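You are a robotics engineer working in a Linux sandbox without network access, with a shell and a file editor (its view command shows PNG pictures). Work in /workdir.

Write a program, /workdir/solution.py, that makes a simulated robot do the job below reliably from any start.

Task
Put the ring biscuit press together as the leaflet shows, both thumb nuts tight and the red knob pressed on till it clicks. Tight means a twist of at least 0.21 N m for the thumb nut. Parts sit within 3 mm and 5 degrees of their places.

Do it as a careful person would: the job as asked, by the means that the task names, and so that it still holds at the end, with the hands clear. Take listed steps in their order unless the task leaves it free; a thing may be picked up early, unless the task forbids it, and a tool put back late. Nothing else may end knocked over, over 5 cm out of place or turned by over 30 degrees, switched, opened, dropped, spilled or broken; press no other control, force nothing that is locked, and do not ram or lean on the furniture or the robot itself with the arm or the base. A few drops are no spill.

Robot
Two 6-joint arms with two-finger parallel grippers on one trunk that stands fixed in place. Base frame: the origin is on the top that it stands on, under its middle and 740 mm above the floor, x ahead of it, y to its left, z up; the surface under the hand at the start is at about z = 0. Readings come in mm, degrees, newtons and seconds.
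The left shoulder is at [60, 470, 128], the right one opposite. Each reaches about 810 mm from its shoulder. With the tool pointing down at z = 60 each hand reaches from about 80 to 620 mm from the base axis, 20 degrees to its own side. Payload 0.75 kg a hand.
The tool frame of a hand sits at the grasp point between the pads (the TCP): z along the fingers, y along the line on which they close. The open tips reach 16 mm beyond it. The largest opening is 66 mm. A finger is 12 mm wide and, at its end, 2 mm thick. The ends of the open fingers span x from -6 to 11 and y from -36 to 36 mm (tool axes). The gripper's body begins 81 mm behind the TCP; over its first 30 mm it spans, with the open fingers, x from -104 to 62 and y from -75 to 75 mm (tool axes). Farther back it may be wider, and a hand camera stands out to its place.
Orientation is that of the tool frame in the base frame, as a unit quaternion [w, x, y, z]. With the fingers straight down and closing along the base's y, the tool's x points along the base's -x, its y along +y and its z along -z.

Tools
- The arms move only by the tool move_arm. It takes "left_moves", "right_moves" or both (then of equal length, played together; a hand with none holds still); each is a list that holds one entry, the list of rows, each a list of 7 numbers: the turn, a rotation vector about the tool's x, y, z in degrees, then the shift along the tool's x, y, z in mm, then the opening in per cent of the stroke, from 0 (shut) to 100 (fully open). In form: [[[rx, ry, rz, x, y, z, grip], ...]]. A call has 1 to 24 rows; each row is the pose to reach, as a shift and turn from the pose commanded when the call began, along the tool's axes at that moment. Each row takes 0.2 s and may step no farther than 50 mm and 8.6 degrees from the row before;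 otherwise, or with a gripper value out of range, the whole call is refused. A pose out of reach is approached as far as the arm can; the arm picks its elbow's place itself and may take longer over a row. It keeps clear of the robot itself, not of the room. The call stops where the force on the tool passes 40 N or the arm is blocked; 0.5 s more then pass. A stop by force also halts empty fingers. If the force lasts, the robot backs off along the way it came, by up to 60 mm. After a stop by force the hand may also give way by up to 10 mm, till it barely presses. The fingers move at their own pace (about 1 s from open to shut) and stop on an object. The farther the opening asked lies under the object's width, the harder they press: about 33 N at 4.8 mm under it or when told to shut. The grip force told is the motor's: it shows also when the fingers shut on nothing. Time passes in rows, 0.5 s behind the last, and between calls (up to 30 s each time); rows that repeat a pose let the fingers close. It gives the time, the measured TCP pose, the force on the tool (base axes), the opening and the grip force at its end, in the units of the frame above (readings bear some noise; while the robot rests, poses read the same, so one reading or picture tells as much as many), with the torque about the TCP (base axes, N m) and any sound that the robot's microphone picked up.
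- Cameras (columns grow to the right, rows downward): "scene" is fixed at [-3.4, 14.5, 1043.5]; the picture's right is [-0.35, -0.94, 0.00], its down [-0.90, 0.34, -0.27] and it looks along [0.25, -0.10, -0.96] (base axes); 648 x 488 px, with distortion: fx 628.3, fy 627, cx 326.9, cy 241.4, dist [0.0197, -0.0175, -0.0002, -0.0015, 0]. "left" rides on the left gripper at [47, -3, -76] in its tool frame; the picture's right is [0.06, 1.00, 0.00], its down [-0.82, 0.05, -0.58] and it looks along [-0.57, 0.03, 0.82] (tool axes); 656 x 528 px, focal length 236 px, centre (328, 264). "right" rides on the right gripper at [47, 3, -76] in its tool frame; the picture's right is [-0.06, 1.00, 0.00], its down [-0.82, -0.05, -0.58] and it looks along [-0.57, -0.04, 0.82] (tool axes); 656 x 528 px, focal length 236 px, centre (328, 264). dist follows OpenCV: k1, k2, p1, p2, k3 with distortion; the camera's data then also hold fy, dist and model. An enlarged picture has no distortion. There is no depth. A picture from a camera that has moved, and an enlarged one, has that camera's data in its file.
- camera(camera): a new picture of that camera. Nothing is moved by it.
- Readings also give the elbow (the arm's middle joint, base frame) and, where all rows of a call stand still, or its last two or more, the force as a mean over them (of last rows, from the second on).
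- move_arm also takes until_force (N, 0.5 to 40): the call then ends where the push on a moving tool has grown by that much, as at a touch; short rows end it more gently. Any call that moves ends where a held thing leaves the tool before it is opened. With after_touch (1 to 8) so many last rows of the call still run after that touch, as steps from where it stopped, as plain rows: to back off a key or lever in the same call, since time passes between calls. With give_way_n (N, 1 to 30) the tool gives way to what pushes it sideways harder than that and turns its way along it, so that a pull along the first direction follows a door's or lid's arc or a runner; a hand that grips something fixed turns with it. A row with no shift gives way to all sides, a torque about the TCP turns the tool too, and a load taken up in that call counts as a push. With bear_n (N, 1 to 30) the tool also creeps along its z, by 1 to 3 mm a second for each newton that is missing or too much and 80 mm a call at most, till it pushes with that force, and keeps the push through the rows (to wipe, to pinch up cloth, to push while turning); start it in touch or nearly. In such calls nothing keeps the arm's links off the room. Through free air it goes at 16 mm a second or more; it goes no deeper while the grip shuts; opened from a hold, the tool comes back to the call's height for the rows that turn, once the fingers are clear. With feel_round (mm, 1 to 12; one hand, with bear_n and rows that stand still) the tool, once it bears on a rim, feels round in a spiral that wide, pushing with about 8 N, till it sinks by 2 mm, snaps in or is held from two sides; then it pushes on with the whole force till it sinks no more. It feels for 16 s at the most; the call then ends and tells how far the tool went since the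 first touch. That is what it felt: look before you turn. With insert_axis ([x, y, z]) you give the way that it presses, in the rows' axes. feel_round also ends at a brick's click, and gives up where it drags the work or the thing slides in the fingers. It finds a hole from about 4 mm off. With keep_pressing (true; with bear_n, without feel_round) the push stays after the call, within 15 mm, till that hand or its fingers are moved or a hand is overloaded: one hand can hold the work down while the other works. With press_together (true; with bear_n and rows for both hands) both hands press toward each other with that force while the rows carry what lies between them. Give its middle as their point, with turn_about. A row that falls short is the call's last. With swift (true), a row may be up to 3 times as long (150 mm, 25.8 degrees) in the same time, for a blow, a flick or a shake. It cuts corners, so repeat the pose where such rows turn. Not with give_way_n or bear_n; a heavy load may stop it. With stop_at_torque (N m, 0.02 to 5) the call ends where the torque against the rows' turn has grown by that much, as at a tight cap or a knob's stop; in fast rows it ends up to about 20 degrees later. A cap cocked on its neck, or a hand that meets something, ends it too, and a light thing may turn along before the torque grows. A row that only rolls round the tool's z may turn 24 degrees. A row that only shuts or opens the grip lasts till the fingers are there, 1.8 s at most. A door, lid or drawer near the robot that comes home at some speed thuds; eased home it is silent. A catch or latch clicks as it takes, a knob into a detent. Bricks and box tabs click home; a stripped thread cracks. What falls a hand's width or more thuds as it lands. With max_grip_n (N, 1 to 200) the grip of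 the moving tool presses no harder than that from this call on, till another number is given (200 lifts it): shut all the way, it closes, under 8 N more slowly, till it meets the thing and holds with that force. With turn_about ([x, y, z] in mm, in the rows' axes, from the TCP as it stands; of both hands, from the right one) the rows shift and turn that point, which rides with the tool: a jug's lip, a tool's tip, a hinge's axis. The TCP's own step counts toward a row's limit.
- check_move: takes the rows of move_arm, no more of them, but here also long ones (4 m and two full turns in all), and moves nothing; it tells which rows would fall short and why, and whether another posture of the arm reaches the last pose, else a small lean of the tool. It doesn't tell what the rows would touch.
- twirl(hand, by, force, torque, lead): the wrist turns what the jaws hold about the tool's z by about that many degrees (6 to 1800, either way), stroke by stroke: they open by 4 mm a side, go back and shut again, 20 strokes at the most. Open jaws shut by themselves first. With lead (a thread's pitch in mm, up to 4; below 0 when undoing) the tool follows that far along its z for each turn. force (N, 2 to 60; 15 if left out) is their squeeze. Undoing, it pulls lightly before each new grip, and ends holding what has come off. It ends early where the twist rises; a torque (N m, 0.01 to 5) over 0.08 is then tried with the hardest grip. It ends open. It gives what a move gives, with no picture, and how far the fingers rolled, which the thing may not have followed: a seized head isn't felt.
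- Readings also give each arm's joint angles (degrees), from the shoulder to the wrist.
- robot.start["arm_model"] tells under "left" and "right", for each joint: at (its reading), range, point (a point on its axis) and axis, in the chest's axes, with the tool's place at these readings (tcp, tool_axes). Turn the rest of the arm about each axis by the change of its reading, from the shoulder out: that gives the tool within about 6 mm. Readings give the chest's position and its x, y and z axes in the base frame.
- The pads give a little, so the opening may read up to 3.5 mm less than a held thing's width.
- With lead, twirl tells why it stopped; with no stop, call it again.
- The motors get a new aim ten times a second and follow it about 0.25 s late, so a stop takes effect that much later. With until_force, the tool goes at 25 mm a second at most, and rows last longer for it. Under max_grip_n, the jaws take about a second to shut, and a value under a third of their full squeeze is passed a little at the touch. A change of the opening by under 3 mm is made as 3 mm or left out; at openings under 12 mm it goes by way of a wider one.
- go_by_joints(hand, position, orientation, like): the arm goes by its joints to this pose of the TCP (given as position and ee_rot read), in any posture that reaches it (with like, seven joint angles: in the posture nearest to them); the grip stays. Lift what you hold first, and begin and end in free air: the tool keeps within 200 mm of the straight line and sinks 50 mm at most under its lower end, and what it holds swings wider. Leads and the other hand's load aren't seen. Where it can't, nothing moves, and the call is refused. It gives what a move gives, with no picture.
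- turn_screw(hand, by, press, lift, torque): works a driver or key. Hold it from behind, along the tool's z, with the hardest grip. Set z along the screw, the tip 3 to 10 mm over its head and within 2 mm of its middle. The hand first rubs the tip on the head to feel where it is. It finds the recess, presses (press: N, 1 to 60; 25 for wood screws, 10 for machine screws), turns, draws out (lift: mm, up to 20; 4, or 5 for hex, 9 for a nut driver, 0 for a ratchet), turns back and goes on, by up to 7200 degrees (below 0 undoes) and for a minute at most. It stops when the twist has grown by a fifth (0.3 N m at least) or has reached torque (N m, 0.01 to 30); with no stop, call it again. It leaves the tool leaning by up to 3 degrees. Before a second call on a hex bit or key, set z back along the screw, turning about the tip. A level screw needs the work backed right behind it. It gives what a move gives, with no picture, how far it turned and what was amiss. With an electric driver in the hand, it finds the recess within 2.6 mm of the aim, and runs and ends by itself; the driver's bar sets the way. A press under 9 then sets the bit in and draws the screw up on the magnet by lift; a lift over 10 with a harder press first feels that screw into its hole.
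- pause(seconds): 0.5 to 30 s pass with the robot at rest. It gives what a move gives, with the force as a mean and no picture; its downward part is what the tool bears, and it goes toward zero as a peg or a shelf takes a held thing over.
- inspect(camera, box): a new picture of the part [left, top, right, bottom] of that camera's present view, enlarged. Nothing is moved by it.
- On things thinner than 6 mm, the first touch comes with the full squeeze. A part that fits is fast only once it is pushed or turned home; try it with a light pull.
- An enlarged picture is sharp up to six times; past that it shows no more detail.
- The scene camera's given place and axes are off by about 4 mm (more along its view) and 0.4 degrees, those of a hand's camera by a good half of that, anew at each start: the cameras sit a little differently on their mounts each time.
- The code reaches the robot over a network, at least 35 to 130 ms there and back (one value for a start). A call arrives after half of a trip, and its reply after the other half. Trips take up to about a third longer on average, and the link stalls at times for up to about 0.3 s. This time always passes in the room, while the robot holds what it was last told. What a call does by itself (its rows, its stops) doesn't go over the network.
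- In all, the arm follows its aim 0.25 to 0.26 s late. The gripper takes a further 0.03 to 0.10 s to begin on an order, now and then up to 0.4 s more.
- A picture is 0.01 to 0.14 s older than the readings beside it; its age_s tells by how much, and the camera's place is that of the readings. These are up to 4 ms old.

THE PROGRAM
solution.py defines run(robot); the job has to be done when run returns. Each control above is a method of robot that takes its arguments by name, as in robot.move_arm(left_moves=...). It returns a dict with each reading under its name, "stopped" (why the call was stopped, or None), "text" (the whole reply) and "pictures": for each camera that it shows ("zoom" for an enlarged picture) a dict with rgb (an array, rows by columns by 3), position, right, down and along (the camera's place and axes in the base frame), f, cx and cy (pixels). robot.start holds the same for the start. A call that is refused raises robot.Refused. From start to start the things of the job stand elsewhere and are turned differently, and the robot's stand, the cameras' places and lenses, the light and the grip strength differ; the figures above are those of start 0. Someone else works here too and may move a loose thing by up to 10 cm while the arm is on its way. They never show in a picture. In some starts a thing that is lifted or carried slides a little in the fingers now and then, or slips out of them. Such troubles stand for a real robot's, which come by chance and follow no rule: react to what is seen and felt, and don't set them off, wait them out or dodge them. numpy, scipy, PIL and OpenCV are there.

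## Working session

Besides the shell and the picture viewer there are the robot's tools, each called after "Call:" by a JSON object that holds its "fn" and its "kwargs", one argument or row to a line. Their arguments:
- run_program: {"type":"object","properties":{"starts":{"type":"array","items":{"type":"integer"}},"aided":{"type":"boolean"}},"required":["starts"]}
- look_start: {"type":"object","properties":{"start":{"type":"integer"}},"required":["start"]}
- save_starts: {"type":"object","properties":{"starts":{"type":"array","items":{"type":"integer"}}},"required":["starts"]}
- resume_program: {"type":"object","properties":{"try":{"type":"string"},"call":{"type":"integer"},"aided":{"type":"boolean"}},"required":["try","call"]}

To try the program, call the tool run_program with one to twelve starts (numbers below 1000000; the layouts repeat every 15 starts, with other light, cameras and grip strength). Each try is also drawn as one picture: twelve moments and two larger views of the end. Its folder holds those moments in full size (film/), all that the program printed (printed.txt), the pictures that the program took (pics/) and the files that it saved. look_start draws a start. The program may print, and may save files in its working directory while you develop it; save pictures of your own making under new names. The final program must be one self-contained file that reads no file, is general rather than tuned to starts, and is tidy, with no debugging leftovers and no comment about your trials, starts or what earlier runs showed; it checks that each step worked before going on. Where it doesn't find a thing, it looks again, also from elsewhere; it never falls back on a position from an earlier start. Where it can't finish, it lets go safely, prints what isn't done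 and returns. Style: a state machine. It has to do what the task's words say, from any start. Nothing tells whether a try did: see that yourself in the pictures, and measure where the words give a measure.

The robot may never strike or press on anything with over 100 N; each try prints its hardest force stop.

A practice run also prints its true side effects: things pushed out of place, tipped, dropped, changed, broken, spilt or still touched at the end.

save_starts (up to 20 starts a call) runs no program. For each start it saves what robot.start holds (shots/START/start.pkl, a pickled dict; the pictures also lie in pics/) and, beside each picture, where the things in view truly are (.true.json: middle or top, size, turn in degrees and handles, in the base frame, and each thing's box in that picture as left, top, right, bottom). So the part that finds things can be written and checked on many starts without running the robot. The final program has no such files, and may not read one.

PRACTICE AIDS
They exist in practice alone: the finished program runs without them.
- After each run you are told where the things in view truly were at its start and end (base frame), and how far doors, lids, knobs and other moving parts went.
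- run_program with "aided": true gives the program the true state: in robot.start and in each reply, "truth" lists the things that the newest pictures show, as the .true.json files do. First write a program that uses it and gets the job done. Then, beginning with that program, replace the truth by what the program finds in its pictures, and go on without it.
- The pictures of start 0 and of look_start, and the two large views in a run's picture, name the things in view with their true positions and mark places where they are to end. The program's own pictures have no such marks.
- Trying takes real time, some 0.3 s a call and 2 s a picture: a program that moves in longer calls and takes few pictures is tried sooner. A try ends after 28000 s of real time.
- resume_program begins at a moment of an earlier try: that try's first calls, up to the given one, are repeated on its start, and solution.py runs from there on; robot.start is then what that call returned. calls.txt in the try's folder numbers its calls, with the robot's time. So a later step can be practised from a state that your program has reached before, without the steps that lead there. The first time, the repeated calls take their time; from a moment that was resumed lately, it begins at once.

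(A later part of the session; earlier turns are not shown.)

```bash
cd /workdir; sed -n 420,900p solution.py
```

```text
EDGE, BINS = 0.09, 8


def bins_of(across, down):
    return np.round(np.arctan2(down, across) * (BINS / np.pi)) % BINS


def packed(shares):
    """Shares from 0 to 1 as bytes, to keep large pictures small in memory."""
    return cv2.convertScaleAbs(shares, alpha=255)


class View:
    """A pinhole picture; the camera pose's axes are the picture's right, down and viewing direction."""

    def __init__(self, rgb, camera, f, centre, screens=(), valid=None):
        self.rgb, self.camera, self.f, self.centre = rgb, camera, f, np.array(centre, float)
        self.screens = list(screens)
        self.valid = np.ones(rgb.shape[:2], np.uint8) if valid is None else valid

    @cached_property
    def tone(self):
        """The picture on a scale where dark and bright edges count alike."""
        return cv2.GaussianBlur(np.log(self.rgb.astype(np.float32) + 20), (0, 0), 0.7)

    @cached_property
    def maps(self):
        """How clear an edge there is at each pixel, for each direction of its normal; in five ever halved sizes."""
        xx, xy, yy = np.zeros((3, *self.valid.shape), np.float32)
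        for colour in range(3):
            gx, gy = (cv2.Sobel(self.tone[..., colour], cv2.CV_32F, *order, scale=0.25) for order in ((1, 0), (0, 1)))
            xx, xy, yy = xx + gx * gx, xy + gx * gy, yy + gy * gy
        inner, maps = cv2.erode(self.valid, np.ones((5, 5), np.uint8)), []
        for c, s, _ in level(np.arange(BINS) * 180 / BINS).astype(np.float32):
            across = c * c * xx + 2 * c * s * xy + s * s * yy
            share = across / (xx + yy + 1e-9)
            maps.append(packed(across / (across + EDGE ** 2) * share * share * share) * inner)
        sizes = [maps]
        for _ in range(4):
            sizes.append([cv2.dilate(each, np.ones((2, 2), np.uint8))[1::2, 1::2] for each in sizes[-1]])
        return [np.stack([cv2.GaussianBlur(each, (0, 0), 0.8) for each in maps]) for maps in sizes]

    @cached_property
    def paints(self):
        """How well each pixel fits each of the colours that things have."""
        red, green, blue = cv2.split(np.log(cv2.GaussianBlur(self.rgb, (0, 0), 1.0) + np.float32(8)))
        warm, cool = red - green, blue - green
        tint = np.hypot(warm - 0.02, cool + 0.06)
        ridge = cv2.morphologyEx(green + red, cv2.MORPH_TOPHAT, np.ones((7, 7), np.uint8))
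        shine = cv2.dilate(ramp(ridge, 0.25, 0.6) * ramp(tint, 0.6, 0.4), np.ones((5, 5), np.uint8))
        ink = cv2.morphologyEx(green, cv2.MORPH_BLACKHAT, np.ones((9, 9), np.uint8))
        ink = cv2.blur(ramp(ink, 0.1, 0.3) * ramp(tint, 0.3, 0.2) * ramp(green + ink, 4.2, 4.5), (41, 41))
        paints = {'print': ramp(ink, 0.01, 0.05) * ramp(tint, 0.3, 0.2),
                  'green': ramp(-warm - cool, 0.3, 0.45) * ramp(-warm, 0.08, 0.18), 'red': ramp(warm, 0.5, 0.7),
                  'brass': ramp(cool, -0.54, -0.68) * ramp(np.abs(warm - 0.2), 0.45, 0.35),
                  'blue': ramp(cool - warm, 0.2, 0.35) * ramp(cool, -0.05, 0.05),
                  'steel': np.maximum(shine, ramp(tint, 0.33, 0.23) * ramp(green, 3.9, 4.2)),
                  'white': ramp(tint, 0.24, 0.14) * ramp(green, 4.15, 4.45),
                  'black': ramp(tint, 0.35, 0.22) * ramp(green - max(np.median(green) - 4.7, 0), 4.4, 4.1)}
        return {name: packed(paint) for name, paint in paints.items()}

    def cast(self, poses, points):
        """Columns and rows of the same points at each of many poses."""
        lens = np.array([[self.f, 0, self.centre[0]], [0, self.f, self.centre[1]], [0, 0, 1]]) @ self.camera.R.T
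        maps = lens @ np.concatenate([poses.R, (poses.p - self.camera.p)[..., None]], -1)
        ends = np.column_stack([points, np.ones(len(points))]).T
        u, v, depth = (maps.reshape(-1, 4).astype(np.float32) @ ends.astype(np.float32)).reshape(
            len(poses), 3, -1).swapaxes(0, 1)
        depth = np.maximum(depth, 1)
        return u / depth, v / depth

    @cached_property
    def open(self):
        """Which pixels show the table top, or what stands on it, and no part of the robot."""
        rows, columns = np.mgrid[4:self.valid.shape[0] + 4:8, 4:self.valid.shape[1] + 4:8]
        points = self.reach(np.column_stack([columns.ravel(), rows.ravel()]), 20)
        seen = ~np.logical_or.reduce([screen.blocks(points, self.camera.p) for screen in self.screens])
        return cv2.resize(seen.reshape(rows.shape).astype(np.float32), self.valid.shape[::-1]) * self.valid

    def paint(self, name, bodies):
        """How well each pixel fits a colour, but for those that known parts, or the stand, account for."""
        paint = self.paints[name] * self.open / np.float32(255)
        for body in [body for body in bodies if body.kind in (*KINDS, 'stand')]:
            for solid in body.shape.solids[2 * (body.kind == 'stand' and name != 'green'):]:
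                points = body.pose(solid.rims(1.5))
                if self.camera.local(points)[:, 2].min() > 20:
                    cv2.fillConvexPoly(paint, cv2.convexHull(np.int32(self.project(points))), 0.1)
        return paint

    def response(self, u, v, bins, blur):
        """How clear an edge there is within about blur pixels of each point, for a bin of its normal's direction."""
        halvings = int(np.clip(np.round(np.log2(blur)), 0, 4))
        maps = self.maps[halvings]
        u, v = (u + 0.5) / 2 ** halvings - 0.5, (v + 0.5) / 2 ** halvings - 0.5
        u[(v < 0) | (v > maps.shape[1] - 1)] = -9
        v += bins * maps.shape[1]
        return cv2.remap(maps.reshape(-1, maps.shape[2]), u, v, cv2.INTER_NEAREST, borderValue=64) / np.float32(255)

    def project(self, points):
        local = self.camera.local(points)
        return self.centre + self.f * local[..., :2] / np.maximum(local[..., 2:], 1e-3)

    def reach(self, pixels, height):
        """Where the lines of sight through pixels come down to a height."""
        rays = np.column_stack([(pixels - self.centre) / self.f, np.ones(len(pixels))]) @ self.camera.R.T
        return self.camera.p + rays * (self.camera.p[2] - height) / np.maximum(-rays[:, 2:], 1e-3)

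    def hidden(self, points, bodies):
        """Which points lie behind one of the bodies or the arms."""
        return np.logical_or.reduce([body.blocks(points, self.camera.p) for body in [*bodies, *self.screens]]
                                    + [~self.inside(self.project(points))])

    def inside(self, pixels, margin=2):
        size = np.array(self.valid.shape[::-1])
        within = np.all((pixels >= margin) & (pixels < size - 1 - margin), -1)
        index = np.clip(pixels, 0, size - 1).astype(int)
        return within & (self.valid[index[..., 1], index[..., 0]] > 0)

    def scale(self, point):
        """Millimetres to the pixel at a point."""
        return max(self.camera.local(point)[2], 20.0) / self.f

    def outline(self, bodies, others=(), step=5.0):
        """Visible edge points of bodies: their places, pixels and normals in the picture."""
        eye, found = self.camera.p, []
        for body in bodies:
            spacing = max(step * self.scale(body.middle), 0.5)
            points, tangents, outs = body.shape.edges(body.pose.local(eye), spacing)
            found.append((body.pose(points), tangents @ body.pose.R.T, outs @ body.pose.R.T))
        points, tangents, outs = [np.concatenate(part) for part in zip(*found)]
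        keep = self.inside(self.project(points)) & (self.camera.local(points)[:, 2] > 10)
        points, tangents, lifted = points[keep], tangents[keep], (points + 0.25 * outs)[keep]
        for body in [*bodies, *others, *self.screens]:
            keep = ~body.blocks(lifted, eye)
            points, tangents, lifted = points[keep], tangents[keep], lifted[keep]
        pixels = self.project(points)
        along = unit(self.project(points + 0.05 * tangents) - pixels)
        return points, pixels, np.stack([-along[:, 1], along[:, 0]], 1)

    def slopes(self, points, normals, pivot):
        """How far edge points move along their normals in the picture with a shift and a turn about a pivot."""
        local = self.camera.local(points)
        slope = np.column_stack([normals, -np.sum(normals * local[:, :2], 1) / local[:, 2]])
        pull = (slope * self.f / local[:, 2:]) @ self.camera.R.T
        return np.hstack([pull, np.radians(np.cross(points - pivot, pull))])

    def contrast(self, pixels, normals, reach):
        """Edge strength along each normal, at offsets -reach ... reach pixels."""
        offsets = np.arange(-reach - 1, reach + 2, dtype=float)
        line = pixels[:, None] + normals[:, None] * offsets[None, :, None]
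        along = np.stack([normals[:, 1], -normals[:, 0]], 1)[:, None]
        tone = sum(cv2.remap(self.tone, (line + along * t).astype(np.float32), None, cv2.INTER_LINEAR,
                             borderMode=cv2.BORDER_REPLICATE) for t in (-1.5, 0, 1.5)) / 3
        return np.linalg.norm(tone[:, 2:] - tone[:, :-2], axis=2) * self.inside(line[:, 1:-1], 1)

    def match(self, pixels, normals, spread):
        """For each edge point the offset to the likeliest edge in the picture, and how clear that edge is."""
        reach = int(np.ceil(2.2 * spread)) + 2
        strength = self.contrast(pixels, normals, reach)
        before, here, after = strength[:, :-2], strength[:, 1:-1], strength[:, 2:]
        peak = (here >= before) & (here > after)
        offsets = np.arange(1 - reach, reach) + 0.5 * (after - before) / np.maximum(2 * here - before - after, 1e-6)
        clear = np.where(peak, here ** 2 / (here ** 2 + EDGE ** 2), 0)
        best = np.argmax(clear * np.exp(-0.5 * (np.where(peak, offsets, 0) / spread) ** 2), 1)
        rows = np.arange(len(pixels))
        return np.where(peak[rows, best], offsets[rows, best], 0), clear[rows, best]


class Fit:
    """A rigid motion that lays bodies on their edges in pictures. The score is the share of edge points that agree;
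    doubt is the covariance of the shift (mm) and turn (degrees) at the pivot."""

    def __init__(self, motion=Pose(), score=0.0, count=0, doubt=None, pivot=None):
        self.motion, self.score, self.count, self.doubt, self.pivot = motion, score, count, doubt, pivot
        self.worth = score * count / (count + 20)


def within(shift, turn, axes=np.eye(3)):
    """The covariance of a pose that may be off by a shift and a turn, each one number or one for each axis."""
    spread = np.kron(np.eye(2), axes) * np.concatenate([np.broadcast_to(shift, 3), np.broadcast_to(turn, 3)])
    return spread @ spread.T


def motion_of(change, pivot):
    return Pose().turned(rot(change[..., 3:]), pivot).shifted(change[..., :3])


def change_of(motion, pivot):
    return np.concatenate([motion(pivot) - pivot, rotvec(motion.R)])


def refine(views, bodies, others, doubt, pivot, motion=Pose(), spreads=(3, 2, 1.5, 1, 1)):
    """Refine the common pose of bodies, beginning at a motion; spreads are the search widths in pixels."""
    prior, fit = np.linalg.inv(doubt), Fit()
    for spread in spreads:
        moved, centre, seen = [body.moved(motion) for body in bodies], motion(pivot), []
        for view in views:
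            points, pixels, normals = view.outline(moved, others)
            if len(points):
                seen.append((view.slopes(points, normals, centre), *view.match(pixels, normals, spread)))
        if sum(len(part[1]) for part in seen) < 12:
            return Fit()
        slopes, offsets, clear = [np.concatenate(part) for part in zip(*seen)]
        so_far, change = change_of(motion, pivot), np.zeros(6)
        for _ in range(4):
            weights = clear / (1 + ((offsets - slopes @ change) / (0.6 * spread)) ** 2) ** 2 / (2 + 2 * spread ** 2)
            normal = (slopes.T * weights) @ slopes + prior
            change = np.linalg.solve(normal, slopes.T @ (weights * offsets) - prior @ so_far)
        motion = motion_of(change, centre) @ motion
        agree = clear * np.exp(-0.5 * ((offsets - slopes @ change) / 0.9) ** 2)
        fit = Fit(motion, float(agree.mean()), len(agree), np.linalg.inv(normal), pivot)
    return fit


def locate(views, bodies, others, doubt, pivot=None):
    """Fit bodies whose pose is in doubt: a swarm of poses is bred on ever finer edge maps, and its best are refined."""
    pivot = bodies[0].middle if pivot is None else pivot
    outlines = [(view, *outline) for view in views for outline in [view.outline(bodies, others)] if len(outline[0])]
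    count = sum(len(points) for _, points, _, _ in outlines)
    if count < 12:
        return Fit()
    slopes = np.vstack([view.slopes(points, normals, pivot) for view, points, _, normals in outlines])
    metric, prior, skip = slopes.T @ slopes / count, np.linalg.inv(doubt), count // 200 + 1
    random, swarm = np.random.default_rng(0), np.zeros((1, 6))
    blur = np.sqrt(np.trace(metric @ doubt))
    jitter = 1.5 * doubt
    for blur in np.geomspace(np.clip(blur / 2.5, 1.5, 16), 1.2, 6):
        young = swarm[random.integers(len(swarm), size=1200)]
        swarm = np.vstack([swarm, young + random.normal(size=young.shape) @ np.linalg.cholesky(jitter).T])
        motions = motion_of(swarm, pivot)
        scores = sum(view.response(*view.cast(motions, points[::skip]), bins_of(*normals[::skip].T), blur).sum(1)
                     for view, points, _, normals in outlines) * skip / count
        swarm = swarm[np.argsort(0.004 * np.sum(swarm @ prior * swarm, 1) - scores)[:40]]
        jitter = np.linalg.inv(2 * prior + 2 * metric / blur ** 2)
    starts = [np.zeros(6)]
    for change in swarm:
        if all((change - start) @ metric @ (change - start) > 2 for start in starts) and len(starts) < 4:
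            starts.append(change)
    fits = [refine(views, bodies, others, doubt, pivot, motion_of(start, pivot)) for start in starts]
    return max(fits, key=lambda fit: fit.worth)


def relocate(views, body, others, doubt, guesses, expected):
    """Fit a body from other guesses at its motion. The expected fit stands unless one of these is clearly better."""
    best, bar = expected, expected.worth + 0.06
    for guess in guesses:
        fit = locate(views, [body.moved(guess)], others, doubt)
        if fit.worth > bar:
            best, bar, fit.motion = fit, fit.worth, fit.motion @ guess
    return best


# ---------------------------------------------------------------- finding things

PAINTS = {'stand': 'green', 'leaflet': 'print', 'board': 'blue', 'knob': 'red', 'cup': 'brass', 'yoke': 'white',
          'bridge': 'green', 'dish': 'white', 'plunger': 'white', 'sleeve': 'black', 'die': 'black', 'nut': 'brass',
          'barrel': 'steel'}
PAINTED_UP_TO = {'stand': 19, 'plunger': 15}
TABLE_LOW, TABLE_HIGH = np.array([-10, -600]), np.array([760, 640])


def evenly(rows, count):
    return rows[np.linspace(0, len(rows) - 1, count).astype(int)]


def on_table(points):
    return np.all((points[:, :2] > TABLE_LOW) & (points[:, :2] < TABLE_HIGH), 1)


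def mean_at(paint, u, v):
    return cv2.remap(paint, u, v, cv2.INTER_NEAREST, borderValue=0.2).mean(1)


class Sketch:
    """The points by which a thing is known: within its coloured part, on its edges and just outside its outline.
    The barrel mirrors what is round it, so it is known by its bright rim."""

    def __init__(self, kind):
        self.kind, self.body = kind, Body(kind, Pose())
        self.turned = kind in KINDS and not KINDS[kind].plate
        shape, self.top = self.body.shape, PAINTED_UP_TO.get(kind, np.inf)
        points = np.random.default_rng(0).uniform(shape.low, shape.high, (20000, 3))
        points = points[shape.distance(points) < -0.6]
        self.weight, self.inner = points.mean(0), points[points[:, 2] < self.top][:28]
        if kind == 'barrel':
            self.inner[:20] = 19.1 * level(np.arange(20) * 18) + 87.5 * Z
        rims = np.vstack([shape.edges(eye, self.body.radius / 4)[0] for eye in 900 * unit([[1, 1, 1], [-1, -1, -1]])])
        self.rims = rims[np.unique(np.argmax(rims @ unit(np.random.default_rng(0).normal(size=(120, 3))).T, 0))]

    @lru_cache(None)
    def seen_from(self, polar, azimuth):
        """Edge points, points a step along the edge from them and points outside; and the edges' length in radii."""
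        shape = self.body.shape
        eye = self.body.centre + about(Z, azimuth) @ about(Y, polar) @ Z * max(400, 3 * self.body.radius)
        points, tangents, outs = shape.edges(eye, self.body.radius / 20)
        shown = np.flatnonzero(~shape.blocks(points + 0.25 * outs, eye - points))
        outer = (points + outs * (3 + self.body.radius / 25))[points[:, 2] <= self.top]
        outer = outer[~shape.blocks(np.tile(eye, (len(outer), 1)), 2 * (outer - eye))]
        chosen = evenly(shown, 64)
        return np.vstack([points[chosen], (points + 0.3 * tangents)[chosen], evenly(outer, 24)]), len(shown) / 20

    def marks(self, view, poses):
        """Columns and rows of those points for each pose, and the edges' lengths."""
        eyes = poses.inv()(view.camera.p) - self.body.centre
        azimuths, step = heading(eyes), 6 if self.turned else 15
        if self.turned:
            poses, azimuths = poses @ Pose(about(Z, azimuths)), 0 * azimuths
        keys = angle(eyes, Z) // step * 1000 + (azimuths + 7.5) % 360 // 15
        u, v = np.zeros((2, len(poses), 152), np.float32)
        lengths = np.zeros(len(poses))
        for key in np.unique(keys):
            group = keys == key
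            points, lengths[group] = self.seen_from((key // 1000 + 0.5) * step, key % 1000 * 15)
            u[group], v[group] = view.cast(poses[group], points)
        return u, v, lengths

    def likeness(self, view, paint, poses, blur):
        """How well each pose fits a picture, with blur mm of leeway at the edges."""
        u, v, lengths = self.marks(view, poses)
        bins = bins_of(v[:, :64] - v[:, 64:128], u[:, 64:128] - u[:, :64])
        edges = view.response(u[:, :64], v[:, :64], bins, blur / view.scale(np.median(poses.p, 0))).mean(1)
        colour = mean_at(paint, *view.cast(poses, self.inner)) - 0.7 * mean_at(paint, u[:, 128:], v[:, 128:])
        return (edges - 0.15) * (lengths / 10) ** 0.3 + colour * 0.5

    def rotations(self, random, count):
        """Ways in which the thing may stand or lie. The leaflet faces the robot."""
        tilts, span = np.zeros(count), 50 if self.kind == 'leaflet' else 180
        if self.turned:
            tilts = random.choice([0, 180, 90], count, p=[0.7, 0.1, 0.2])
            tilts = np.where(random.random(count) < 0.5, tilts, random.uniform(0, 125, count))
        elif self.kind in KINDS:
            tilts = random.uniform(0, 35, count) * (random.random(count) < 0.2)
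        roll = random.choice([0, 0, 0, 90], count) * (self.kind == 'bridge')
        return about(Z, random.uniform(-span, span, count)) @ about(Y, tilts) @ about(X, roll)

    def sown(self, random, eye, sights, count):
        """Random poses on the table, each with a coloured point on one of some lines of sight."""
        sights, R = sights[random.integers(len(sights), size=count)], self.rotations(random, count)
        marks = apply(R, self.inner[random.integers(len(self.inner), size=count)])
        heights = marks[:, 2] - (R[:, 2] @ self.rims.T).min(1) + 4
        return Pose(R, eye + sights * ((heights - eye[2]) / sights[:, 2])[:, None] - marks)

    def rested(self, poses, world):
        """The poses raised or lowered till the thing lies on what is under it, and how likely it is to stay so.
        The dish is too squat to stay on its side."""
        rims = (poses.R.reshape(-1, 3) @ self.rims.T).reshape(len(poses), 3, -1) + poses.p[..., None]
        gaps = rims[:, 2] - (world.ground(rims[:, 0], rims[:, 1]) if self.kind in KINDS else 0)
        lowest = gaps.min(1, keepdims=True)
        touching = gaps < lowest + 2 + self.body.radius / 25
        for leaflet in [body for body in world.others if body.kind == 'leaflet']:
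            near = leaflet.distance(poses.p) < 2 * self.body.radius
            touching[near] |= np.abs(leaflet.distance(rims[near].swapaxes(1, 2) - lowest[near, None] * Z)) < 9
        levers = rims[:, :2] - poses(self.weight)[:, :2, None]
        overhang = np.max([np.where(touching, way[0] * levers[:, 0] + way[1] * levers[:, 1], 99).min(1)
                           for way in level(TURNS[::3])], 0)
        upright = np.abs(poses.axis[:, 2]) if self.kind in ('barrel', 'sleeve') else poses.axis[:, 2]
        odds = 0.55 + 0.35 * ramp(overhang, 16, 1) + 0.1 * ramp(upright, 0.97, 0.995)
        return poses.shifted(-lowest * Z), odds * np.where((np.abs(upright) < 0.85) & (self.kind == 'dish'), 0.75, 1)


sketch_of = lru_cache(None)(Sketch)


class Find:
    """A thing as fitted in a picture. quality tells how well it fits there; gain also counts how much it explains,
    and how likely it is to lie so. A part that is up on the press is seen against the press, and may lie any way.
    A plunger whose head is hidden is judged by its rod."""

    def __init__(self, view, body, world, fit):
        body, fit = right_way_up(view, body.moved(fit.motion), world, fit)
        self.body, self.view, sketch, poses = body, view, sketch_of(body.kind), Pose.join([body.pose])
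        seen = sketch.inner[~view.hidden(body.pose(sketch.inner), world.bodies)]
        self.quality = self.gain = 0.0
        if fit.count and (len(seen) > 4 or body.kind == 'plunger'):
            rested, odds = sketch.rested(poses, world)
            aloft = body.kind in KINDS and body.pose.p[2] > rested.p[0, 2] + 15 and world.on_stand(body)
            paint = view.paint(PAINTS[body.kind], world.loose if aloft else world.bodies)
            u, v, lengths = sketch.marks(view, poses)
            shown = ramp(fit.count * max(5 * view.scale(body.middle), 0.5) / (lengths[0] * body.radius), 0, 0.7)
            inside = mean_at(paint, *view.cast(poses, seen))[0] if len(seen) > 4 else 0.5
            outside = mean_at(paint, u[:, 128:], v[:, 128:])[0]
            self.quality = fit.score * fit.count / (fit.count + 6) * ramp(inside, 0.1, 0.7) * shown ** 0.5
            self.quality *= plainness(view, body, world) if body.kind == 'barrel' else 1 - 0.8 * outside * (not aloft)
            behind, eye = view.reach(view.project(body.pose(sketch.inner)), 0), view.camera.p
            printed = sum(other.blocks(behind, eye).mean() for other in world.others if other.kind == 'leaflet')
            chance = (0.28 + 0.1 * printed if body.kind in KINDS else 0.15) * shown
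            self.gain = max((self.quality * max(odds[0], aloft) - chance) * fit.count ** 0.4, -1.2)

    def grounded(self, world):
        """The body slid along the line of sight: a part till it is not sunk, another thing till it stands level."""
        body, sight = self.body, self.view.camera.p - self.body.middle
        if body.kind in KINDS:
            return body.at(body.pose.shifted(sight / sight[2] * sunk(body, world)))
        pivot = body.pose(Z * PAINTED_UP_TO.get(body.kind, body.centre[2]))
        pose = body.pose.turned(swing(body.pose.axis, Z), pivot)
        return body.at(pose.shifted(-sight / sight[2] * pose.p[2]))


def right_way_up(view, part, world, fit):
    """A fitted part and its fit; or the part turned over, if that accounts for clearly more edges in the picture."""
    if part.kind in KINDS and KINDS[part.kind].mirror:
        over = part.at(part.pose @ Pose().turned(about(Y, 180), KINDS[part.kind].mirror * Z))
        other = refine([view], [over], world.bodies, within(1.5, 3), over.middle)
        if (other.score - 0.2) * other.count > (fit.score - 0.2) * fit.count + 4.5:
            return over.moved(other.motion), other
    return part, fit


def plainness(view, barrel, world):
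    """How evenly coloured a barrel is along its length, as a true one is and a patterned cloth is not."""
    around = level(heading(barrel.pose.local(view.camera.p)) + np.arange(-40, 41, 20))
    points = barrel.pose((20.5 * around[:, None] + np.outer(np.arange(9, 80, 10), Z)).reshape(-1, 3))
    shown = ~view.hidden(points, world.bodies).reshape(len(around), -1)
    tones = cv2.remap(view.tone, np.float32(view.project(points)).reshape(len(around), -1, 2), None, cv2.INTER_NEAREST)
    jumps = norm(np.diff(tones, axis=1))[shown[:, 1:] & shown[:, :-1]]
    return ramp(np.median(jumps), 0.3, 0.13) if len(jumps) else 0.5


def sunk(part, world):
    """How far a part seems to lie in what is under it."""
    return max(sketch_of(part.kind).rested(Pose.join([part.pose]), world)[0].p[0, 2] - part.pose.p[2], 0)


def seeds_of(view, contrast, kind, others, near, reach, random):
    """Lines of sight, each 1 mm down, to pixels that stand out by a thing's colour."""
    weights = np.maximum(contrast[::2, ::2], 0).ravel().astype(float) ** 3 + 1e-9
    rows, columns = np.divmod(random.choice(len(weights), 12000, p=weights / weights.sum()), contrast[0, ::2].size)
    points = view.reach(2.0 * np.column_stack([columns, rows]), 20)
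    rays = (points - view.camera.p) / (view.camera.p[2] - 20)
    keep = on_table(points) & (contrast[2 * rows, 2 * columns] > 0.1) & (view.camera.local(points)[:, 2] < 2.2 * view.f)
    if near is not None:
        keep &= norm(np.cross(unit(rays), near - view.camera.p)) < reach + Body(kind, Pose()).radius
    lifted = points - rays * (75 if kind == 'barrel' else 0) * (random.random((len(rays), 1)) < 0.5)
    return rays[keep][~view.hidden(lifted[keep], others)]


def leaders(order, places, axes):
    """The first few in an order that differ in place or axis, at most five for one place."""
    chosen, crowd = [], np.zeros(len(places))
    while len(order) and len(chosen) < 36:
        chosen.append(order[0])
        near = norm(places[order] - places[order[0]]) < 1
        crowd[order[near]] += 1
        order = order[~(near & (norm(axes[order] - axes[order[0]]) < 1)) & (crowd[order] < 5)]
    return np.array(chosen)


def clash(body, other):
    """Whether one body lies deep in another."""
    if norm(body.middle - other.middle) > body.radius + other.radius or other.kind in ('board', 'peg'):
        return False
    sketch = sketch_of(body.kind)
    return np.mean(other.distance(body.pose(sketch.inner)) < 0.5) > 0.2 \
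        or other.distance(body.pose(sketch.rims)).min() < -4 - other.radius / 25


def candidates(view, kind, world, near, reach):
    """Poses of a thing that fit a picture: a swarm is sown on pixels of its colour and bred."""
    sketch, random, count = sketch_of(kind), np.random.default_rng(0), 24000
    paint = view.paint(PAINTS[kind], world.bodies)
    span = int(2 * sketch.body.radius / view.scale(300 * X if near is None else near)) | 1
    contrast = paint - 0.8 * cv2.blur(paint, (span, span)) * (kind in KINDS)
    rays = seeds_of(view, contrast, kind, world.bodies, near, reach, random)
    if len(rays) < 5:
        return []
    swarm = sketch.sown(random, view.camera.p, rays, count)
    swarm = swarm[np.argsort(0.3 * random.random(count) - mean_at(contrast, *view.cast(swarm, sketch.inner)))[:7000]]
    for blur in np.geomspace(3 + sketch.body.radius / 15, max(0.8, 1.4 * view.scale(np.median(swarm.p, 0))), 7):
        swarm, odds = sketch.rested(swarm, world)
        middles = swarm(sketch.body.centre)
        scores = sketch.likeness(view, paint, swarm, blur) + 0.5 * odds + on_table(middles)
        scores -= 0 if near is None else norm(middles - near) > reach
        best = leaders(np.argsort(-scores)[:3000], middles / (8 + sketch.body.radius / 3), swarm.axis / 0.35)
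        elders, parents = swarm[best], best[(len(best) * random.random(1800) ** 2).astype(int)]
        sizes = blur * random.choice([0.4, 1, 2], (len(parents), 1))
        turns = random.normal(size=(len(parents), 3)) * np.degrees(sizes / sketch.body.radius)
        turns[:, :2] *= (random.random((len(parents), 1)) < 0.6) * (1 if sketch.turned else 0.3 * (kind in KINDS))
        young = swarm[parents].turned(rot(turns), middles[parents])
        swarm = Pose.join([elders, young.shifted(random.normal(size=turns.shape) * sizes * 0.6)])
        if blur > 2.5 and sketch.turned:
            spots = elders(sketch.inner).reshape(-1, 3)
```

```bash
cd /workdir; sed -n 900,1400p solution.py
```

```text
            spots = elders(sketch.inner).reshape(-1, 3)
            swarm = Pose.join([swarm, sketch.sown(random, view.camera.p, spots - view.camera.p, 2500)])
    bodies, others = (Body(kind, elders[i]) for i in range(len(elders))), world.bodies + FIXTURES * (kind in KINDS)
    return list(islice((body for body in bodies if not any(clash(body, other) for other in others)), 7))


def weigh(views, body, world, doubt, first=None):
    """Fit a body in each picture, or in each but that of a first Find. Gives the best Find, with the gain of all."""
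    finds = [first if first and view is first.view
             else Find(view, body, world, locate([view], [body], world.bodies, doubt)) for view in views]
    best, total = max(finds, key=lambda each: each.gain), sum(each.gain for each in finds)
    best.gain = total * 0.4 ** sum(alike(best.body, ghost, 25, 30) for ghost in world.ghosts if ghost.kind == body.kind)
    return best


def find(views, kind, world, near=None, reach=np.inf):
    """Search pictures for a thing that the world doesn't hold yet, within reach of a point. What is found in one
    picture is tried in the others. Gives a Find, or None."""
    doubt, finds = within((4, 4, 3), 5 if kind in KINDS else (0.4, 0.4, 3)), []
    for view in views:
        fits = [(body, refine([view], [body], world.bodies, doubt, body.middle, spreads=(2.5, 1.5, 1)))
                for body in candidates(view, kind, world, near, reach)]
        found = sorted((Find(view, body, world, fit) for body, fit in fits), key=lambda each: -each.gain)
        for first in found[:3]:
            if first.gain > 0 and not any(alike(first.body, each.body) for each in finds):
                finds.append(weigh(views, first.body, world, doubt, first))
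    return max((each for each in finds if each.gain > 0), key=lambda each: each.gain, default=None)


def alike(body, other, shift=6, tilt=8):
    return norm(body.middle - other.middle) < shift and angle(body.pose.axis, twin(other, body).axis) < tilt


def twin(part, like):
    """Of the poses in which a part looks the same, the one that is turned least from that of another."""
    kind, turns = KINDS.get(part.kind), [0 * Z]
    if kind and kind.reversible:
        turns += [180 * X, 180 * Y, 180 * Z]
    poses = part.pose @ Pose().turned(rot(turns), part.centre)
    return poses[np.argmin(poses.gap(like.pose)[1])]


# ---------------------------------------------------------------- the arm's build

SHOULDERS = {'left': np.array([60, 470, 128.0]), 'right': np.array([60, -470, 128.0])}
UPPER_ARM, UPPER_BEND, FOREARM, HAND = 305.85, 11.227, 300.0, 199.7
TOOL_AXES = np.array([[0, 0, 1], [0, 1, 0], [-1, 0, 0.0]])
JOINT_LOW = np.array([-170, -95, 34, -150, 12, -168.0])
JOINT_HIGH = np.array([170, 66, 168, 150, 119, 168.0])
OPEN = 66.0
PAD, TIP = np.array([3.0, 0, 9.0]), np.array([3.8, 0, 16.5])
FINGER = np.array([(16.5, -1.1, 8.7, 0, 2.4), (-33, -21.1, 18.1, 6.1, 26.4), (-58, -29, 28, 9, 28)])


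def tool_rotation(azimuth, tilt):
    """The tool pointing down, leaning by tilt toward an azimuth, with its camera on the near side."""
    return about(Z, azimuth) @ about(Y, 90 - tilt) @ TOOL_AXES


def chain(shoulder, q):
    """Tool pose, and a point on and the direction of each joint's axis."""
    q = np.asarray(q).T
    waist = about(Z, q[0])
    elbow = shoulder + (waist @ about(Y, q[1] + UPPER_BEND))[..., 2] * UPPER_ARM
    fore = waist @ about(Y, q[1] + q[2] - 90)
    wrist = elbow + fore[..., 0] * FOREARM
    rolled = fore @ about(X, q[3])
    R = rolled @ about(Y, q[4]) @ about(X, q[5]) @ TOOL_AXES
    points = np.stack(np.broadcast_arrays(shoulder, shoulder, elbow, wrist, wrist, wrist), -2)
    axes = np.stack([waist[..., 2], waist[..., 1], waist[..., 1], fore[..., 0], rolled[..., 1], R[..., 2]], -2)
    return Pose(R, wrist + R[..., 2] * HAND), points, axes


def joints_for(shoulder, tool):
    """Joint angles (elbow up, wrist bent down) for a tool pose, or as near to it as the arm stretches."""
    to_wrist = tool.p - tool.axis * HAND - shoulder
    span = np.clip(norm(to_wrist), 10, UPPER_ARM + FOREARM - 2.5)
    rise = 90 - angle(to_wrist, Z)
    at_shoulder, at_wrist = (np.degrees(np.arccos(np.clip((span ** 2 + a ** 2 - b ** 2) / (2 * span * a), -1, 1)))
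                             for a, b in ((UPPER_ARM, FOREARM), (FOREARM, UPPER_ARM)))
    waist, lift, dip = heading(to_wrist), 90 - rise - at_shoulder - UPPER_BEND, at_wrist - rise
    M = about(Y, -dip) @ about(Z, -waist) @ tool.R @ TOOL_AXES.T
    hand = np.degrees([np.arctan2(M[..., 1, 0], -M[..., 2, 0]), np.arccos(np.clip(M[..., 0, 0], -1, 1)),
                       np.arctan2(M[..., 0, 1], M[..., 0, 2])])
    return np.stack([waist, lift, dip - lift + 90, *hand], -1)


def finger(side, width, grown=0.0):
    """The hull of a finger in the tool frame; grown, it is the part of the picture that the finger may hide."""
    rows = FINGER if grown else FINGER[:2]
    corners = [(x, side * (width / 2 + y), z + grown) for z, x0, x1, y0, y1 in rows
               for x in (x0 - grown, x1 + grown) for y in (y0 - grown, y1 + grown)]
    if grown:
        corners += [(x, side * (width / 2 + y), -81) for x in (-24, 24) for y in (2, 32)]
    return Hull(np.array(corners), beyond=-10)


@lru_cache(None)
def finger_balls(width):
    """Balls (x, y, z, radius) that fill the fingers in the tool frame."""
    balls = []
    for z in (15, 11, 6, 0, -8, -18, -30, -44):
        x0, x1, y0, y1 = (np.interp(z, FINGER[::-1, 0], column) for column in FINGER[::-1, 1:].T)
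        radius = (y1 - y0) / 2
        balls += [(x, side * (width / 2 + y0 + radius), z, radius) for side in (1, -1)
                  for x in np.linspace(x0 + 0.7 * radius, x1 - 0.7 * radius, 4)]
    return np.array(balls)


@lru_cache(None)
def palm_balls(width):
    """Balls that fill the rest of the hand: finger roots, rail, both cameras and the wrist."""
    balls = [(x, side * (width / 2 + 18), z, 13) for side in (1, -1) for x, z in ((-17, -54), (17, -54), (0, -70))]
    balls += [(x, y, -93, 14) for x in (-10, 10) for y in np.linspace(-65, 65, 9)]
    balls += [(x, y, -102, 5) for x in (-29, 29) for y in np.linspace(-70, 70, 11)]
    balls += [(52, 0, -85, 13), (33, 0, -90, 8), (-30, 0, -97, 9), (-48, 0, -132, 14)]
    balls += [(x, y, z, 15) for x, z in ((-91, -117), (-70, -129)) for y in (-10, 10)]
    balls += [(-8, 0, -125, 30), (0, 0, -160, 38), (0, 0, -200, 45)]
    return np.array(balls, float)


class ArmModel:
    """Where the hand truly is for a reading. A Kalman filter learns, from pictures of the stand, the joints' offsets
    and sag, the arm's mounting, and a last twist that holds only near the posture where it was seen."""
    SPREAD = np.ravel([(0.4, 0.4, 0.4, 3, 3, 3), (0, 0.5, 0.5, 1, 1, 0), (9, 9, 2, 0.3, 0.3, 0.3),
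                       (0.8, 0.8, 0.8, 0.2, 0.2, 0.2)])

    def __init__(self, shoulder):
        self.shoulder, self.seen_at = shoulder, None
        self.state = np.zeros(24)
        self.doubt = np.diag(self.SPREAD ** 2)

    def loads(self, q):
        """Gravity's torque at each joint, in units of its own."""
        tool, points, axes = chain(self.shoulder, q)
        masses = [(1, 0.8, (points[..., 1, :] + points[..., 2, :]) / 2),
                  (2, 0.8, (points[..., 2, :] + points[..., 3, :]) / 2), (5, 1.0, tool.p - 100 * tool.axis)]
        torques = sum(mass * np.sum(axes * np.cross(at[..., None, :] - points, -Z), -1) * (np.arange(6) <= last)
                      for last, mass, at in masses)
        return torques / [1, 800, 400, 100, 100, 100]

    def nearness(self, q):
        return 0.0 * q[..., 0] if self.seen_at is None else np.exp(-(norm(q - self.seen_at) / 50) ** 2)

    def true(self, q):
        offsets, sag, base, local = self.state.reshape(4, 6)
        tool = chain(self.shoulder, q + offsets + sag * self.loads(q))[0]
        tool = tool.turned(rot(base[3:]), self.shoulder).shifted(base[:3])
        twist = np.multiply.outer(self.nearness(q), local)
        return Pose(rot(twist[..., 3:]) @ tool.R, tool.p + twist[..., :3])

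    def joints(self, pose, rounds=3):
        """The readings at which the hand truly is at a pose, or as near to it as the arm stretches."""
        q = joints_for(self.shoulder, pose)
        for _ in range(rounds):
            q = joints_for(self.shoulder, pose @ self.true(q).inv() @ chain(self.shoulder, q)[0])
        return q

    def move_to(self, q):
        keep = np.concatenate([np.ones(18), np.full(6, min(self.nearness(q), 0.95))])
        self.state[18:] *= self.nearness(q)
        self.doubt = self.doubt * np.outer(keep, keep) + np.diag(self.SPREAD ** 2 * (1 - keep ** 2))
        self.seen_at = q

    def slopes(self, q, pivot):
        """How a point that rides with the hand shifts and turns with each of the model's numbers."""
        def turns(axes, origins):
            return np.hstack([np.radians(np.cross(axes, pivot - origins)), axes])

        tool, points, axes = chain(self.shoulder, q)
        joints, shifts = turns(axes, points), np.eye(3, 6)
        return np.vstack([joints, joints * self.loads(q)[:, None], shifts, turns(np.eye(3), self.shoulder),
                          shifts, turns(np.eye(3), tool.p)]).T

    def expected(self, q, point):
        """The covariance with which a thing at a point may appear shifted and turned from the hand."""
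        self.move_to(q)
        slopes = self.slopes(q, point)
        return 2 * slopes @ self.doubt @ slopes.T + within(1.5, 0.4)

    def learn(self, q, fit):
        """Take in the fit of the stand, seen from the hand at the readings q. A fit that is far from what was expected
        means that the stand has been nudged; the arm's mounting then follows it."""
        wanted = fit.motion.inv() @ self.true(q)
        slopes = self.slopes(q, fit.pivot)
        error = change_of(fit.motion.inv(), fit.pivot)
        if error @ np.linalg.solve(slopes @ self.doubt @ slopes.T + fit.doubt, error) > 30:
            self.doubt[12:18, 12:18] += within(norm(error[:3]) * (X + Y + 0.2 * Z) + 3 * abs(error[5]), error[5] * Z)
        gain = self.doubt @ slopes.T @ np.linalg.inv(slopes @ self.doubt @ slopes.T + fit.doubt)
        before = self.state.copy()
        for _ in range(3):
            error = change_of(wanted @ self.true(q).inv(), fit.pivot)
            self.state = before + gain @ (error + slopes @ (self.state - before))
        self.doubt = self.doubt - gain @ slopes @ self.doubt


# ---------------------------------------------------------------- driving an arm

class Trouble(Exception):
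    """A step did not go as planned."""


def quaternion_matrix(q):
    return Rotation.from_quat([q[1], q[2], q[3], q[0]]).as_matrix()


def camera_pose(picture):
    u, _, v = np.linalg.svd(np.array([picture['right'], picture['down'], picture['along']]).T)
    return Pose(u @ v, picture['position'])


class Arm:
    """One arm, moved by where the hand truly is. Each joint rests off its command by a sag and, against the way
    that it came, by its friction; both are learnt from the readings and added to the commands."""
    PLAY = np.array([0.12, 0.72, 0.5, 0.15, 0.3, 0.1])

    def __init__(self, rig, side, start):
        self.rig, self.side, self.shoulder = rig, side, SHOULDERS[side]
        self.model = ArmModel(self.shoulder)
        self.note(start)
        self.sent, self.opening, self.held = self.read, OPEN, None
        self.mount = self.told_mount = self.read.inv() @ camera_pose(start['pictures'][side])
        self.pictures = 1
        self.lag = np.stack([np.zeros(6), self.PLAY], 1)
        self.lag_doubt = np.array([np.diag([0.4 ** 2, (0.3 * play) ** 2]) for play in self.PLAY])

    def note(self, reply):
        side, self.reply = self.side, reply
        self.read = Pose(quaternion_matrix(reply[side + '_ee_rot']), reply[side + '_position'])
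        self.q, self.width = joints_for(self.shoulder, self.read), reply[side + '_grip_width']
        self.force, self.torque = np.array(reply[side + '_force']), np.array(reply[side + '_ft_torque'])

    def note_camera(self, camera):
        """The arm creeps at rest, so its newest reading is the place of its camera."""
        self.pictures += 1
        self.told_mount = self.told_mount.toward(self.read.inv() @ camera, 1 / self.pictures)
        self.q = joints_for(self.shoulder, camera @ self.told_mount.inv())

    @property
    def pose(self):
        return self.model.true(self.q)

    @property
    def load(self):
        return self.held.moved(self.pose)

    @property
    def holding(self):
        return self.held is not None and self.spans(self.held.kind)

    def spans(self, kind):
        """Whether the fingers are as far apart as a part is wide."""
        return -4.5 < self.width - KINDS[kind].width < 2.5

    def send(self, commands, opening=None, **options):
        """Play commanded poses; tells why they stopped, if they did."""
        self.opening = self.opening if opening is None else opening
        before = Pose.join([self.sent, commands])[:-1]
        shifts, turns = before.gap(commands)
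        counts = np.maximum(shifts / 49, turns / 8.4) // (3 if options.get('swift') else 1) + 1
        commands = Pose.join([before[i].toward(commands[i], np.arange(1, count + 1) / count)
                              for i, count in enumerate(counts)])
        for first in range(0, len(commands), 24):
            part = commands[first:first + 24]
            steps, grips = self.sent.inv() @ part, np.full(len(part), min(self.opening / OPEN, 1) * 100)
            rows = np.column_stack([rotvec(steps.R), steps.p, grips]).tolist()
            reply = self.rig.call('move_arm', **{self.side + '_moves': [rows]}, **options)
            self.sent = part[-1]
            if reply['stopped']:
                self.sent = self.read
                return reply['stopped']
            if 'out of reach' in reply['text']:
                return self.give_up_aim()
        return None

    def give_up_aim(self):
        """Make the pose that the arm has got to the commanded one."""
        side, reply, self.sent = self.side, self.reply, self.read
        with suppress(Trouble):
            self.rig.call('go_by_joints', hand=side, position=reply[side + '_position'],
                          orientation=reply[side + '_ee_rot'], like=reply[side + '_joint angles'])
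        return 'it fell short of its aim'

    def commands(self, q):
        """The commands that take the joints through the readings q, and the ways that they go at the end."""
        padded = np.vstack([self.q, self.q, q, q[-1]])
        ways = np.clip((padded[3:] - padded[:-3]) / 0.1, -1, 1)
        return chain(self.shoulder, q + self.lag[:, 0] + self.lag[:, 1] * ways)[0], ways[-1]

    def follow(self, rows, free=True, hold=1, opening=None, **options):
        """Go through true poses, one to a row. Only a move in free air teaches the joints' lag."""
        q, before = self.model.joints(rows), self.q
        commands, ways = self.commands(q)
        stopped = self.send(Pose.join([commands] + [commands[-1]] * hold), opening, **options)
        if free and not stopped:
            if norm(self.pose.p - rows.p[-1]) > 30:
                return self.give_up_aim()
            self.learn_lag(ways, norm(self.q - before))
        return stopped

    def learn_lag(self, ways, travel):
        behind = joints_for(self.shoulder, self.sent) - self.q
        self.lag_doubt[:, 0, 0] += 0.1 ** 2 + min(0.01 * travel, 0.3) ** 2
        for j in np.flatnonzero(np.abs(ways) > 0.9):
            slope = np.array([1, ways[j]])
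            gain = self.lag_doubt[j] @ slope / (slope @ self.lag_doubt[j] @ slope + 0.1 ** 2)
            self.lag[j] += gain * np.clip(behind[j] - slope @ self.lag[j], -1, 1)
            self.lag_doubt[j] -= np.outer(gain, slope @ self.lag_doubt[j])

    def travel(self, path, pace=32.0, **options):
        """Follow a finely stepped path at up to pace mm to the row, easing in and out."""
        shifts, turns = path[:-1].gap(path[1:])
        joints = np.abs(np.diff(joints_for(self.shoulder, path), axis=0)).max(1)
        effort = np.cumsum([0, *np.maximum.reduce([shifts / pace, turns / 6, joints / 8])])
        count = int(effort[-1]) + 1
        speeds = np.ones(count) if count < 4 else np.array([0.5, *np.ones(count - 1), 0.6, 0.25])
        places = np.interp(np.cumsum(speeds) / speeds.sum() * effort[-1], effort, np.arange(len(path)))
        rows = [path[i].toward(path[i + 1], place - i) for place in places for i in [min(int(place), len(path) - 2)]]
        return self.follow(Pose.join(rows), **options)

    def drive(self, path):
        """Travel through free air, where nothing is to stop the arm or to leave its hand."""
        stopped = self.travel(path)
        if stopped or (self.held and not self.holding):
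            raise Trouble('the %s arm: %s' % (self.side, stopped or 'what it held is gone'))

    def line(self, pose, pace=12.0, **options):
        return self.travel(straight(self.pose, pose), pace, **options)

    def settle(self, pose, within=1.0, tries=3):
        for _ in range(tries):
            if norm(self.pose(PAD) - pose(PAD)) < within:
                break
            self.line(pose)

    def grip(self, opening, **options):
        """Open or shut the fingers with the joints at ease."""
        return self.send(self.commands(self.q[None])[0], opening, **options)


def straight(start, end):
    shift, turn = start.gap(end)
    return start.toward(end, np.linspace(0, 1, int(max(shift / 8, turn / 2)) + 2))


# ---------------------------------------------------------------- what is in the way

ROOM_SIDE, ROOM_BACK = 568.0, 640.0
FIXTURES = [Body('post', Pose(), Shape().turned([(0, 0), (50, 0), (50, 50), (36, 50), (36, 125), (0, 125)])),
            Body('boom', Pose(about(Y, -17), 100 * Z), Shape().turned([(0, 0), (26, 0), (26, 550), (0, 550)])),
            Body('head', Pose(p=(-125, 0, 640)), Shape().turned([(0, 0), (80, 0), (80, 85), (0, 85)]))]
FIXTURES += [Body('foot', Pose(p=flat(p)), Shape().turned([(0, 0), (110, 0), (110, 28), (125, 28), (125, 90), (0, 90)]))
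             for p in SHOULDERS.values()]


def arm_balls(shoulder, tools, width, held=None):
    """Centres (for each pose), radii and wanted margins of the balls that fill an arm and what it holds."""
    hand = np.vstack([finger_balls(width), palm_balls(width)] + ([] if held is None else [filling(held)]))
    joints = chain(shoulder, joints_for(shoulder, tools))[1]
    links = [joints[:, i, None] + (joints[:, i + 1, None] - joints[:, i, None]) * np.linspace(first, 1, 6)[:, None]
             for i, first in ((1, 0.45), (2, 0.2))]
    radii = np.concatenate([hand[:, 3], [42] * 5 + [52] + [38] * 6])
    margins = np.concatenate([np.interp(hand[:, 2], [-70, 10], [8, 1.0]), [12] * 12])
    return np.concatenate([tools(hand[:, :3])] + links, 1), radii, margins


def filling(body):
    """Balls that roughly fill a body."""
    balls = []
    for solid in body.shape.solids:
        half = np.array([*np.broadcast_to(solid.size, 2), (solid.high - solid.low) / 2])
        radius = max(half.min(), 4.0)
        steps = [np.linspace(-h, h, int(2 * h / radius / 1.5) + 1 + (h > 0)) for h in np.maximum(half - radius, 0)]
        grid = np.stack(np.meshgrid(*steps), -1).reshape(-1, 3)
        if solid.round:
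            grid[:, :2] *= np.minimum(1, max(half[0] - radius, 0) / (norm(grid[:, :2]) + 1e-6))[:, None]
        centres = body.pose(grid + [*solid.centre, solid.low + half[2]])
        balls.append(np.column_stack([centres, np.full(len(grid), radius)]))
    return np.vstack(balls)


class World:
    """The stand, the parts in place on it, the loose parts and the other things on the table.
    Ghosts are parts that a closer look did not bear out."""

    def __init__(self):
        self.stand, self.placed, self.loose, self.others, self.ghosts = None, {}, [], [], []

    @property
    def press(self):
        return [self.stand, *self.placed.values()] if self.stand else []

    @property
    def bodies(self):
        return self.press + self.loose + self.others

    @property
    def back_wall(self):
        """The leaflet stands just before the wall."""
        return next((body.middle[0] + 112 for body in self.others if body.kind == 'leaflet'), ROOM_BACK)

    def distances(self, centres, skip=(), balls=None):
        """How far each point is from the table, the walls, the things and, if given, a set of balls."""
        x, y, z = np.moveaxis(centres, -1, 0)
        found = np.minimum.reduce([self.back_wall - x, ROOM_SIDE - np.abs(y), z])
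        for body in self.bodies + FIXTURES:
            near = norm(centres - body.middle) < body.radius + 80
            if near.any() and not any(body is other for other in skip):
                found[near] = np.minimum(found[near], body.distance(centres[near]))
        return found if balls is None else np.minimum(found, ball_distances(centres, balls))

    def slack(self, arm, tools, width, skip=(), balls=None, held=None):
        """For each pose the least clearance of the arm, as a share of the margin that is wanted."""
        centres, radii, margins = arm_balls(arm.shoulder, tools, width, held)
        return ((self.distances(centres, skip, balls) - radii) / margins).min(1)

    def ground(self, x, y):
        """The height of the table, a board or the stand's base at each place."""
        heights = np.zeros(TABLE_HIGH[::-1] - TABLE_LOW[::-1], np.float32)
        for body in [body for body in self.others if body.kind == 'board'] + self.press[:1]:
            base = body.shape.solids[0]
            outline = body.pose(np.array([(1, 1, 0), (1, -1, 0), (-1, -1, 0), (-1, 1, 0)]) * [*base.size - 3, 0])
            cv2.fillConvexPoly(heights, np.int32(outline[:, :2] - TABLE_LOW), round(base.high + 0.5))
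        if self.stand:
            cv2.circle(heights, np.int32(self.stand.pose.p[:2] - TABLE_LOW), 30, 23, 8)
        return cv2.remap(heights, np.float32(x - TABLE_LOW[0]), np.float32(y - TABLE_LOW[1]), cv2.INTER_NEAREST)

    def free_spots(self, part):
        """A few bare places on the table where a part is in nobody's way, best first."""
        spots = np.array([(x, y, 4.0) for x in range(90, 500, 15) for y in range(-400, 401, 15)])
        room = np.min([body.distance(spots) + 20 * (body.kind == 'board') for body in self.bodies + FIXTURES
                       if body is not part], 0)
        costs = np.maximum(part.radius + 45 - room, 0) / 5 + np.maximum(200 - norm(spots - self.stand.pose.p), 0) / 15
        costs += norm(spots - part.middle) / 150 + np.maximum(np.abs(spots[:, 1]) - 330, 0) / 20
        costs[room < part.shape.high[0] + 28] = np.inf
        chosen = []
        while np.isfinite(costs.min()) and len(chosen) < 4:
            chosen.append(flat(spots[np.argmin(costs)]))
            costs[norm(spots - chosen[-1]) < 90] = np.inf
        return chosen

    def on_stand(self, body):
        """Whether a loose part lies where the press is to be built."""
        points = self.stand.pose.local(filling(body)[:, :3])
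        return np.any((np.abs(points[:, 0]) < 95) & (np.abs(points[:, 1]) < 48))


def ball_distances(points, balls):
    centres, radii = balls
    squares = np.sum(points ** 2, -1)[..., None] - 2 * points @ centres.T + np.sum(centres ** 2, -1)
    return (np.sqrt(np.maximum(squares, 0)) - radii).min(-1)


def space_of(arm, tools=None):
    """The balls of an arm where it is, or at poses that it is to take, grown for safety."""
    centres, radii, _ = arm_balls(arm.shoulder, Pose.join([arm.pose if tools is None else tools]), OPEN, arm.held)
    index = np.arange(len(radii))
    wanted = np.flatnonzero((radii > 8) | (index < 8) | (index >= len(finger_balls(OPEN))) & (index % 3 == 0))
    return centres[:, wanted].reshape(-1, 3), np.tile(radii[wanted] + 10, len(centres))


def posture_cost(arm, tools):
    """How awkward each pose is for the arm; infinite where it is out of reach."""
    q = arm.model.joints(tools, rounds=1)
    cost = (np.maximum(55 - q[..., 2], 0) / 20) ** 2 + (np.maximum(q[..., 2] - 145, 0) / 25) ** 2
    cost += (np.maximum(35 - q[..., 4], 0) / 20) ** 2 + (np.maximum(q[..., 4] - 105, 0) / 15) ** 2
    cost += (q[..., 3] / 110) ** 2 + (q[..., 5] / 150) ** 4
    return np.where(np.all((q > JOINT_LOW) & (q < JOINT_HIGH), -1), cost, np.inf)


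def crowding(slack):
    return np.where(slack > 0.3, 1.5 * np.maximum(2 - slack, 0) ** 2, np.inf)


def cheapest(costs, extra, limit=np.inf, tries=40):
    """The index and total of the least cost, where extra(index) adds a part that is slow to work out."""
    best, least = None, limit
    for index in np.argsort(costs)[:tries]:
        if costs[index] >= least:
            break
        total = costs[index] + extra(index)
        if total < least:
            best, least = index, total
    return best, (np.inf if best is None else least)


# ---------------------------------------------------------------- routes

def by_joints(arm, start, end):
    first, last = joints_for(arm.shoulder, start), joints_for(arm.shoulder, end)
    shares = np.linspace(0, 1, int(np.abs(last - first).max() / 1.5) + 2)
    return chain(arm.shoulder, first + np.outer(shares, last - first))[0]


def route(world, arm, goal):
    """A clear path to a pose: straight out of the start, by the joints, and straight into the goal."""
    start, other = arm.pose, space_of(arm.rig.other(arm))
    width = max(arm.width, arm.opening)
    held = arm.held and arm.held.at(arm.held.pose @ Pose(p=-KINDS[arm.held.kind].slide * Z))

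    def survey(tools):
```

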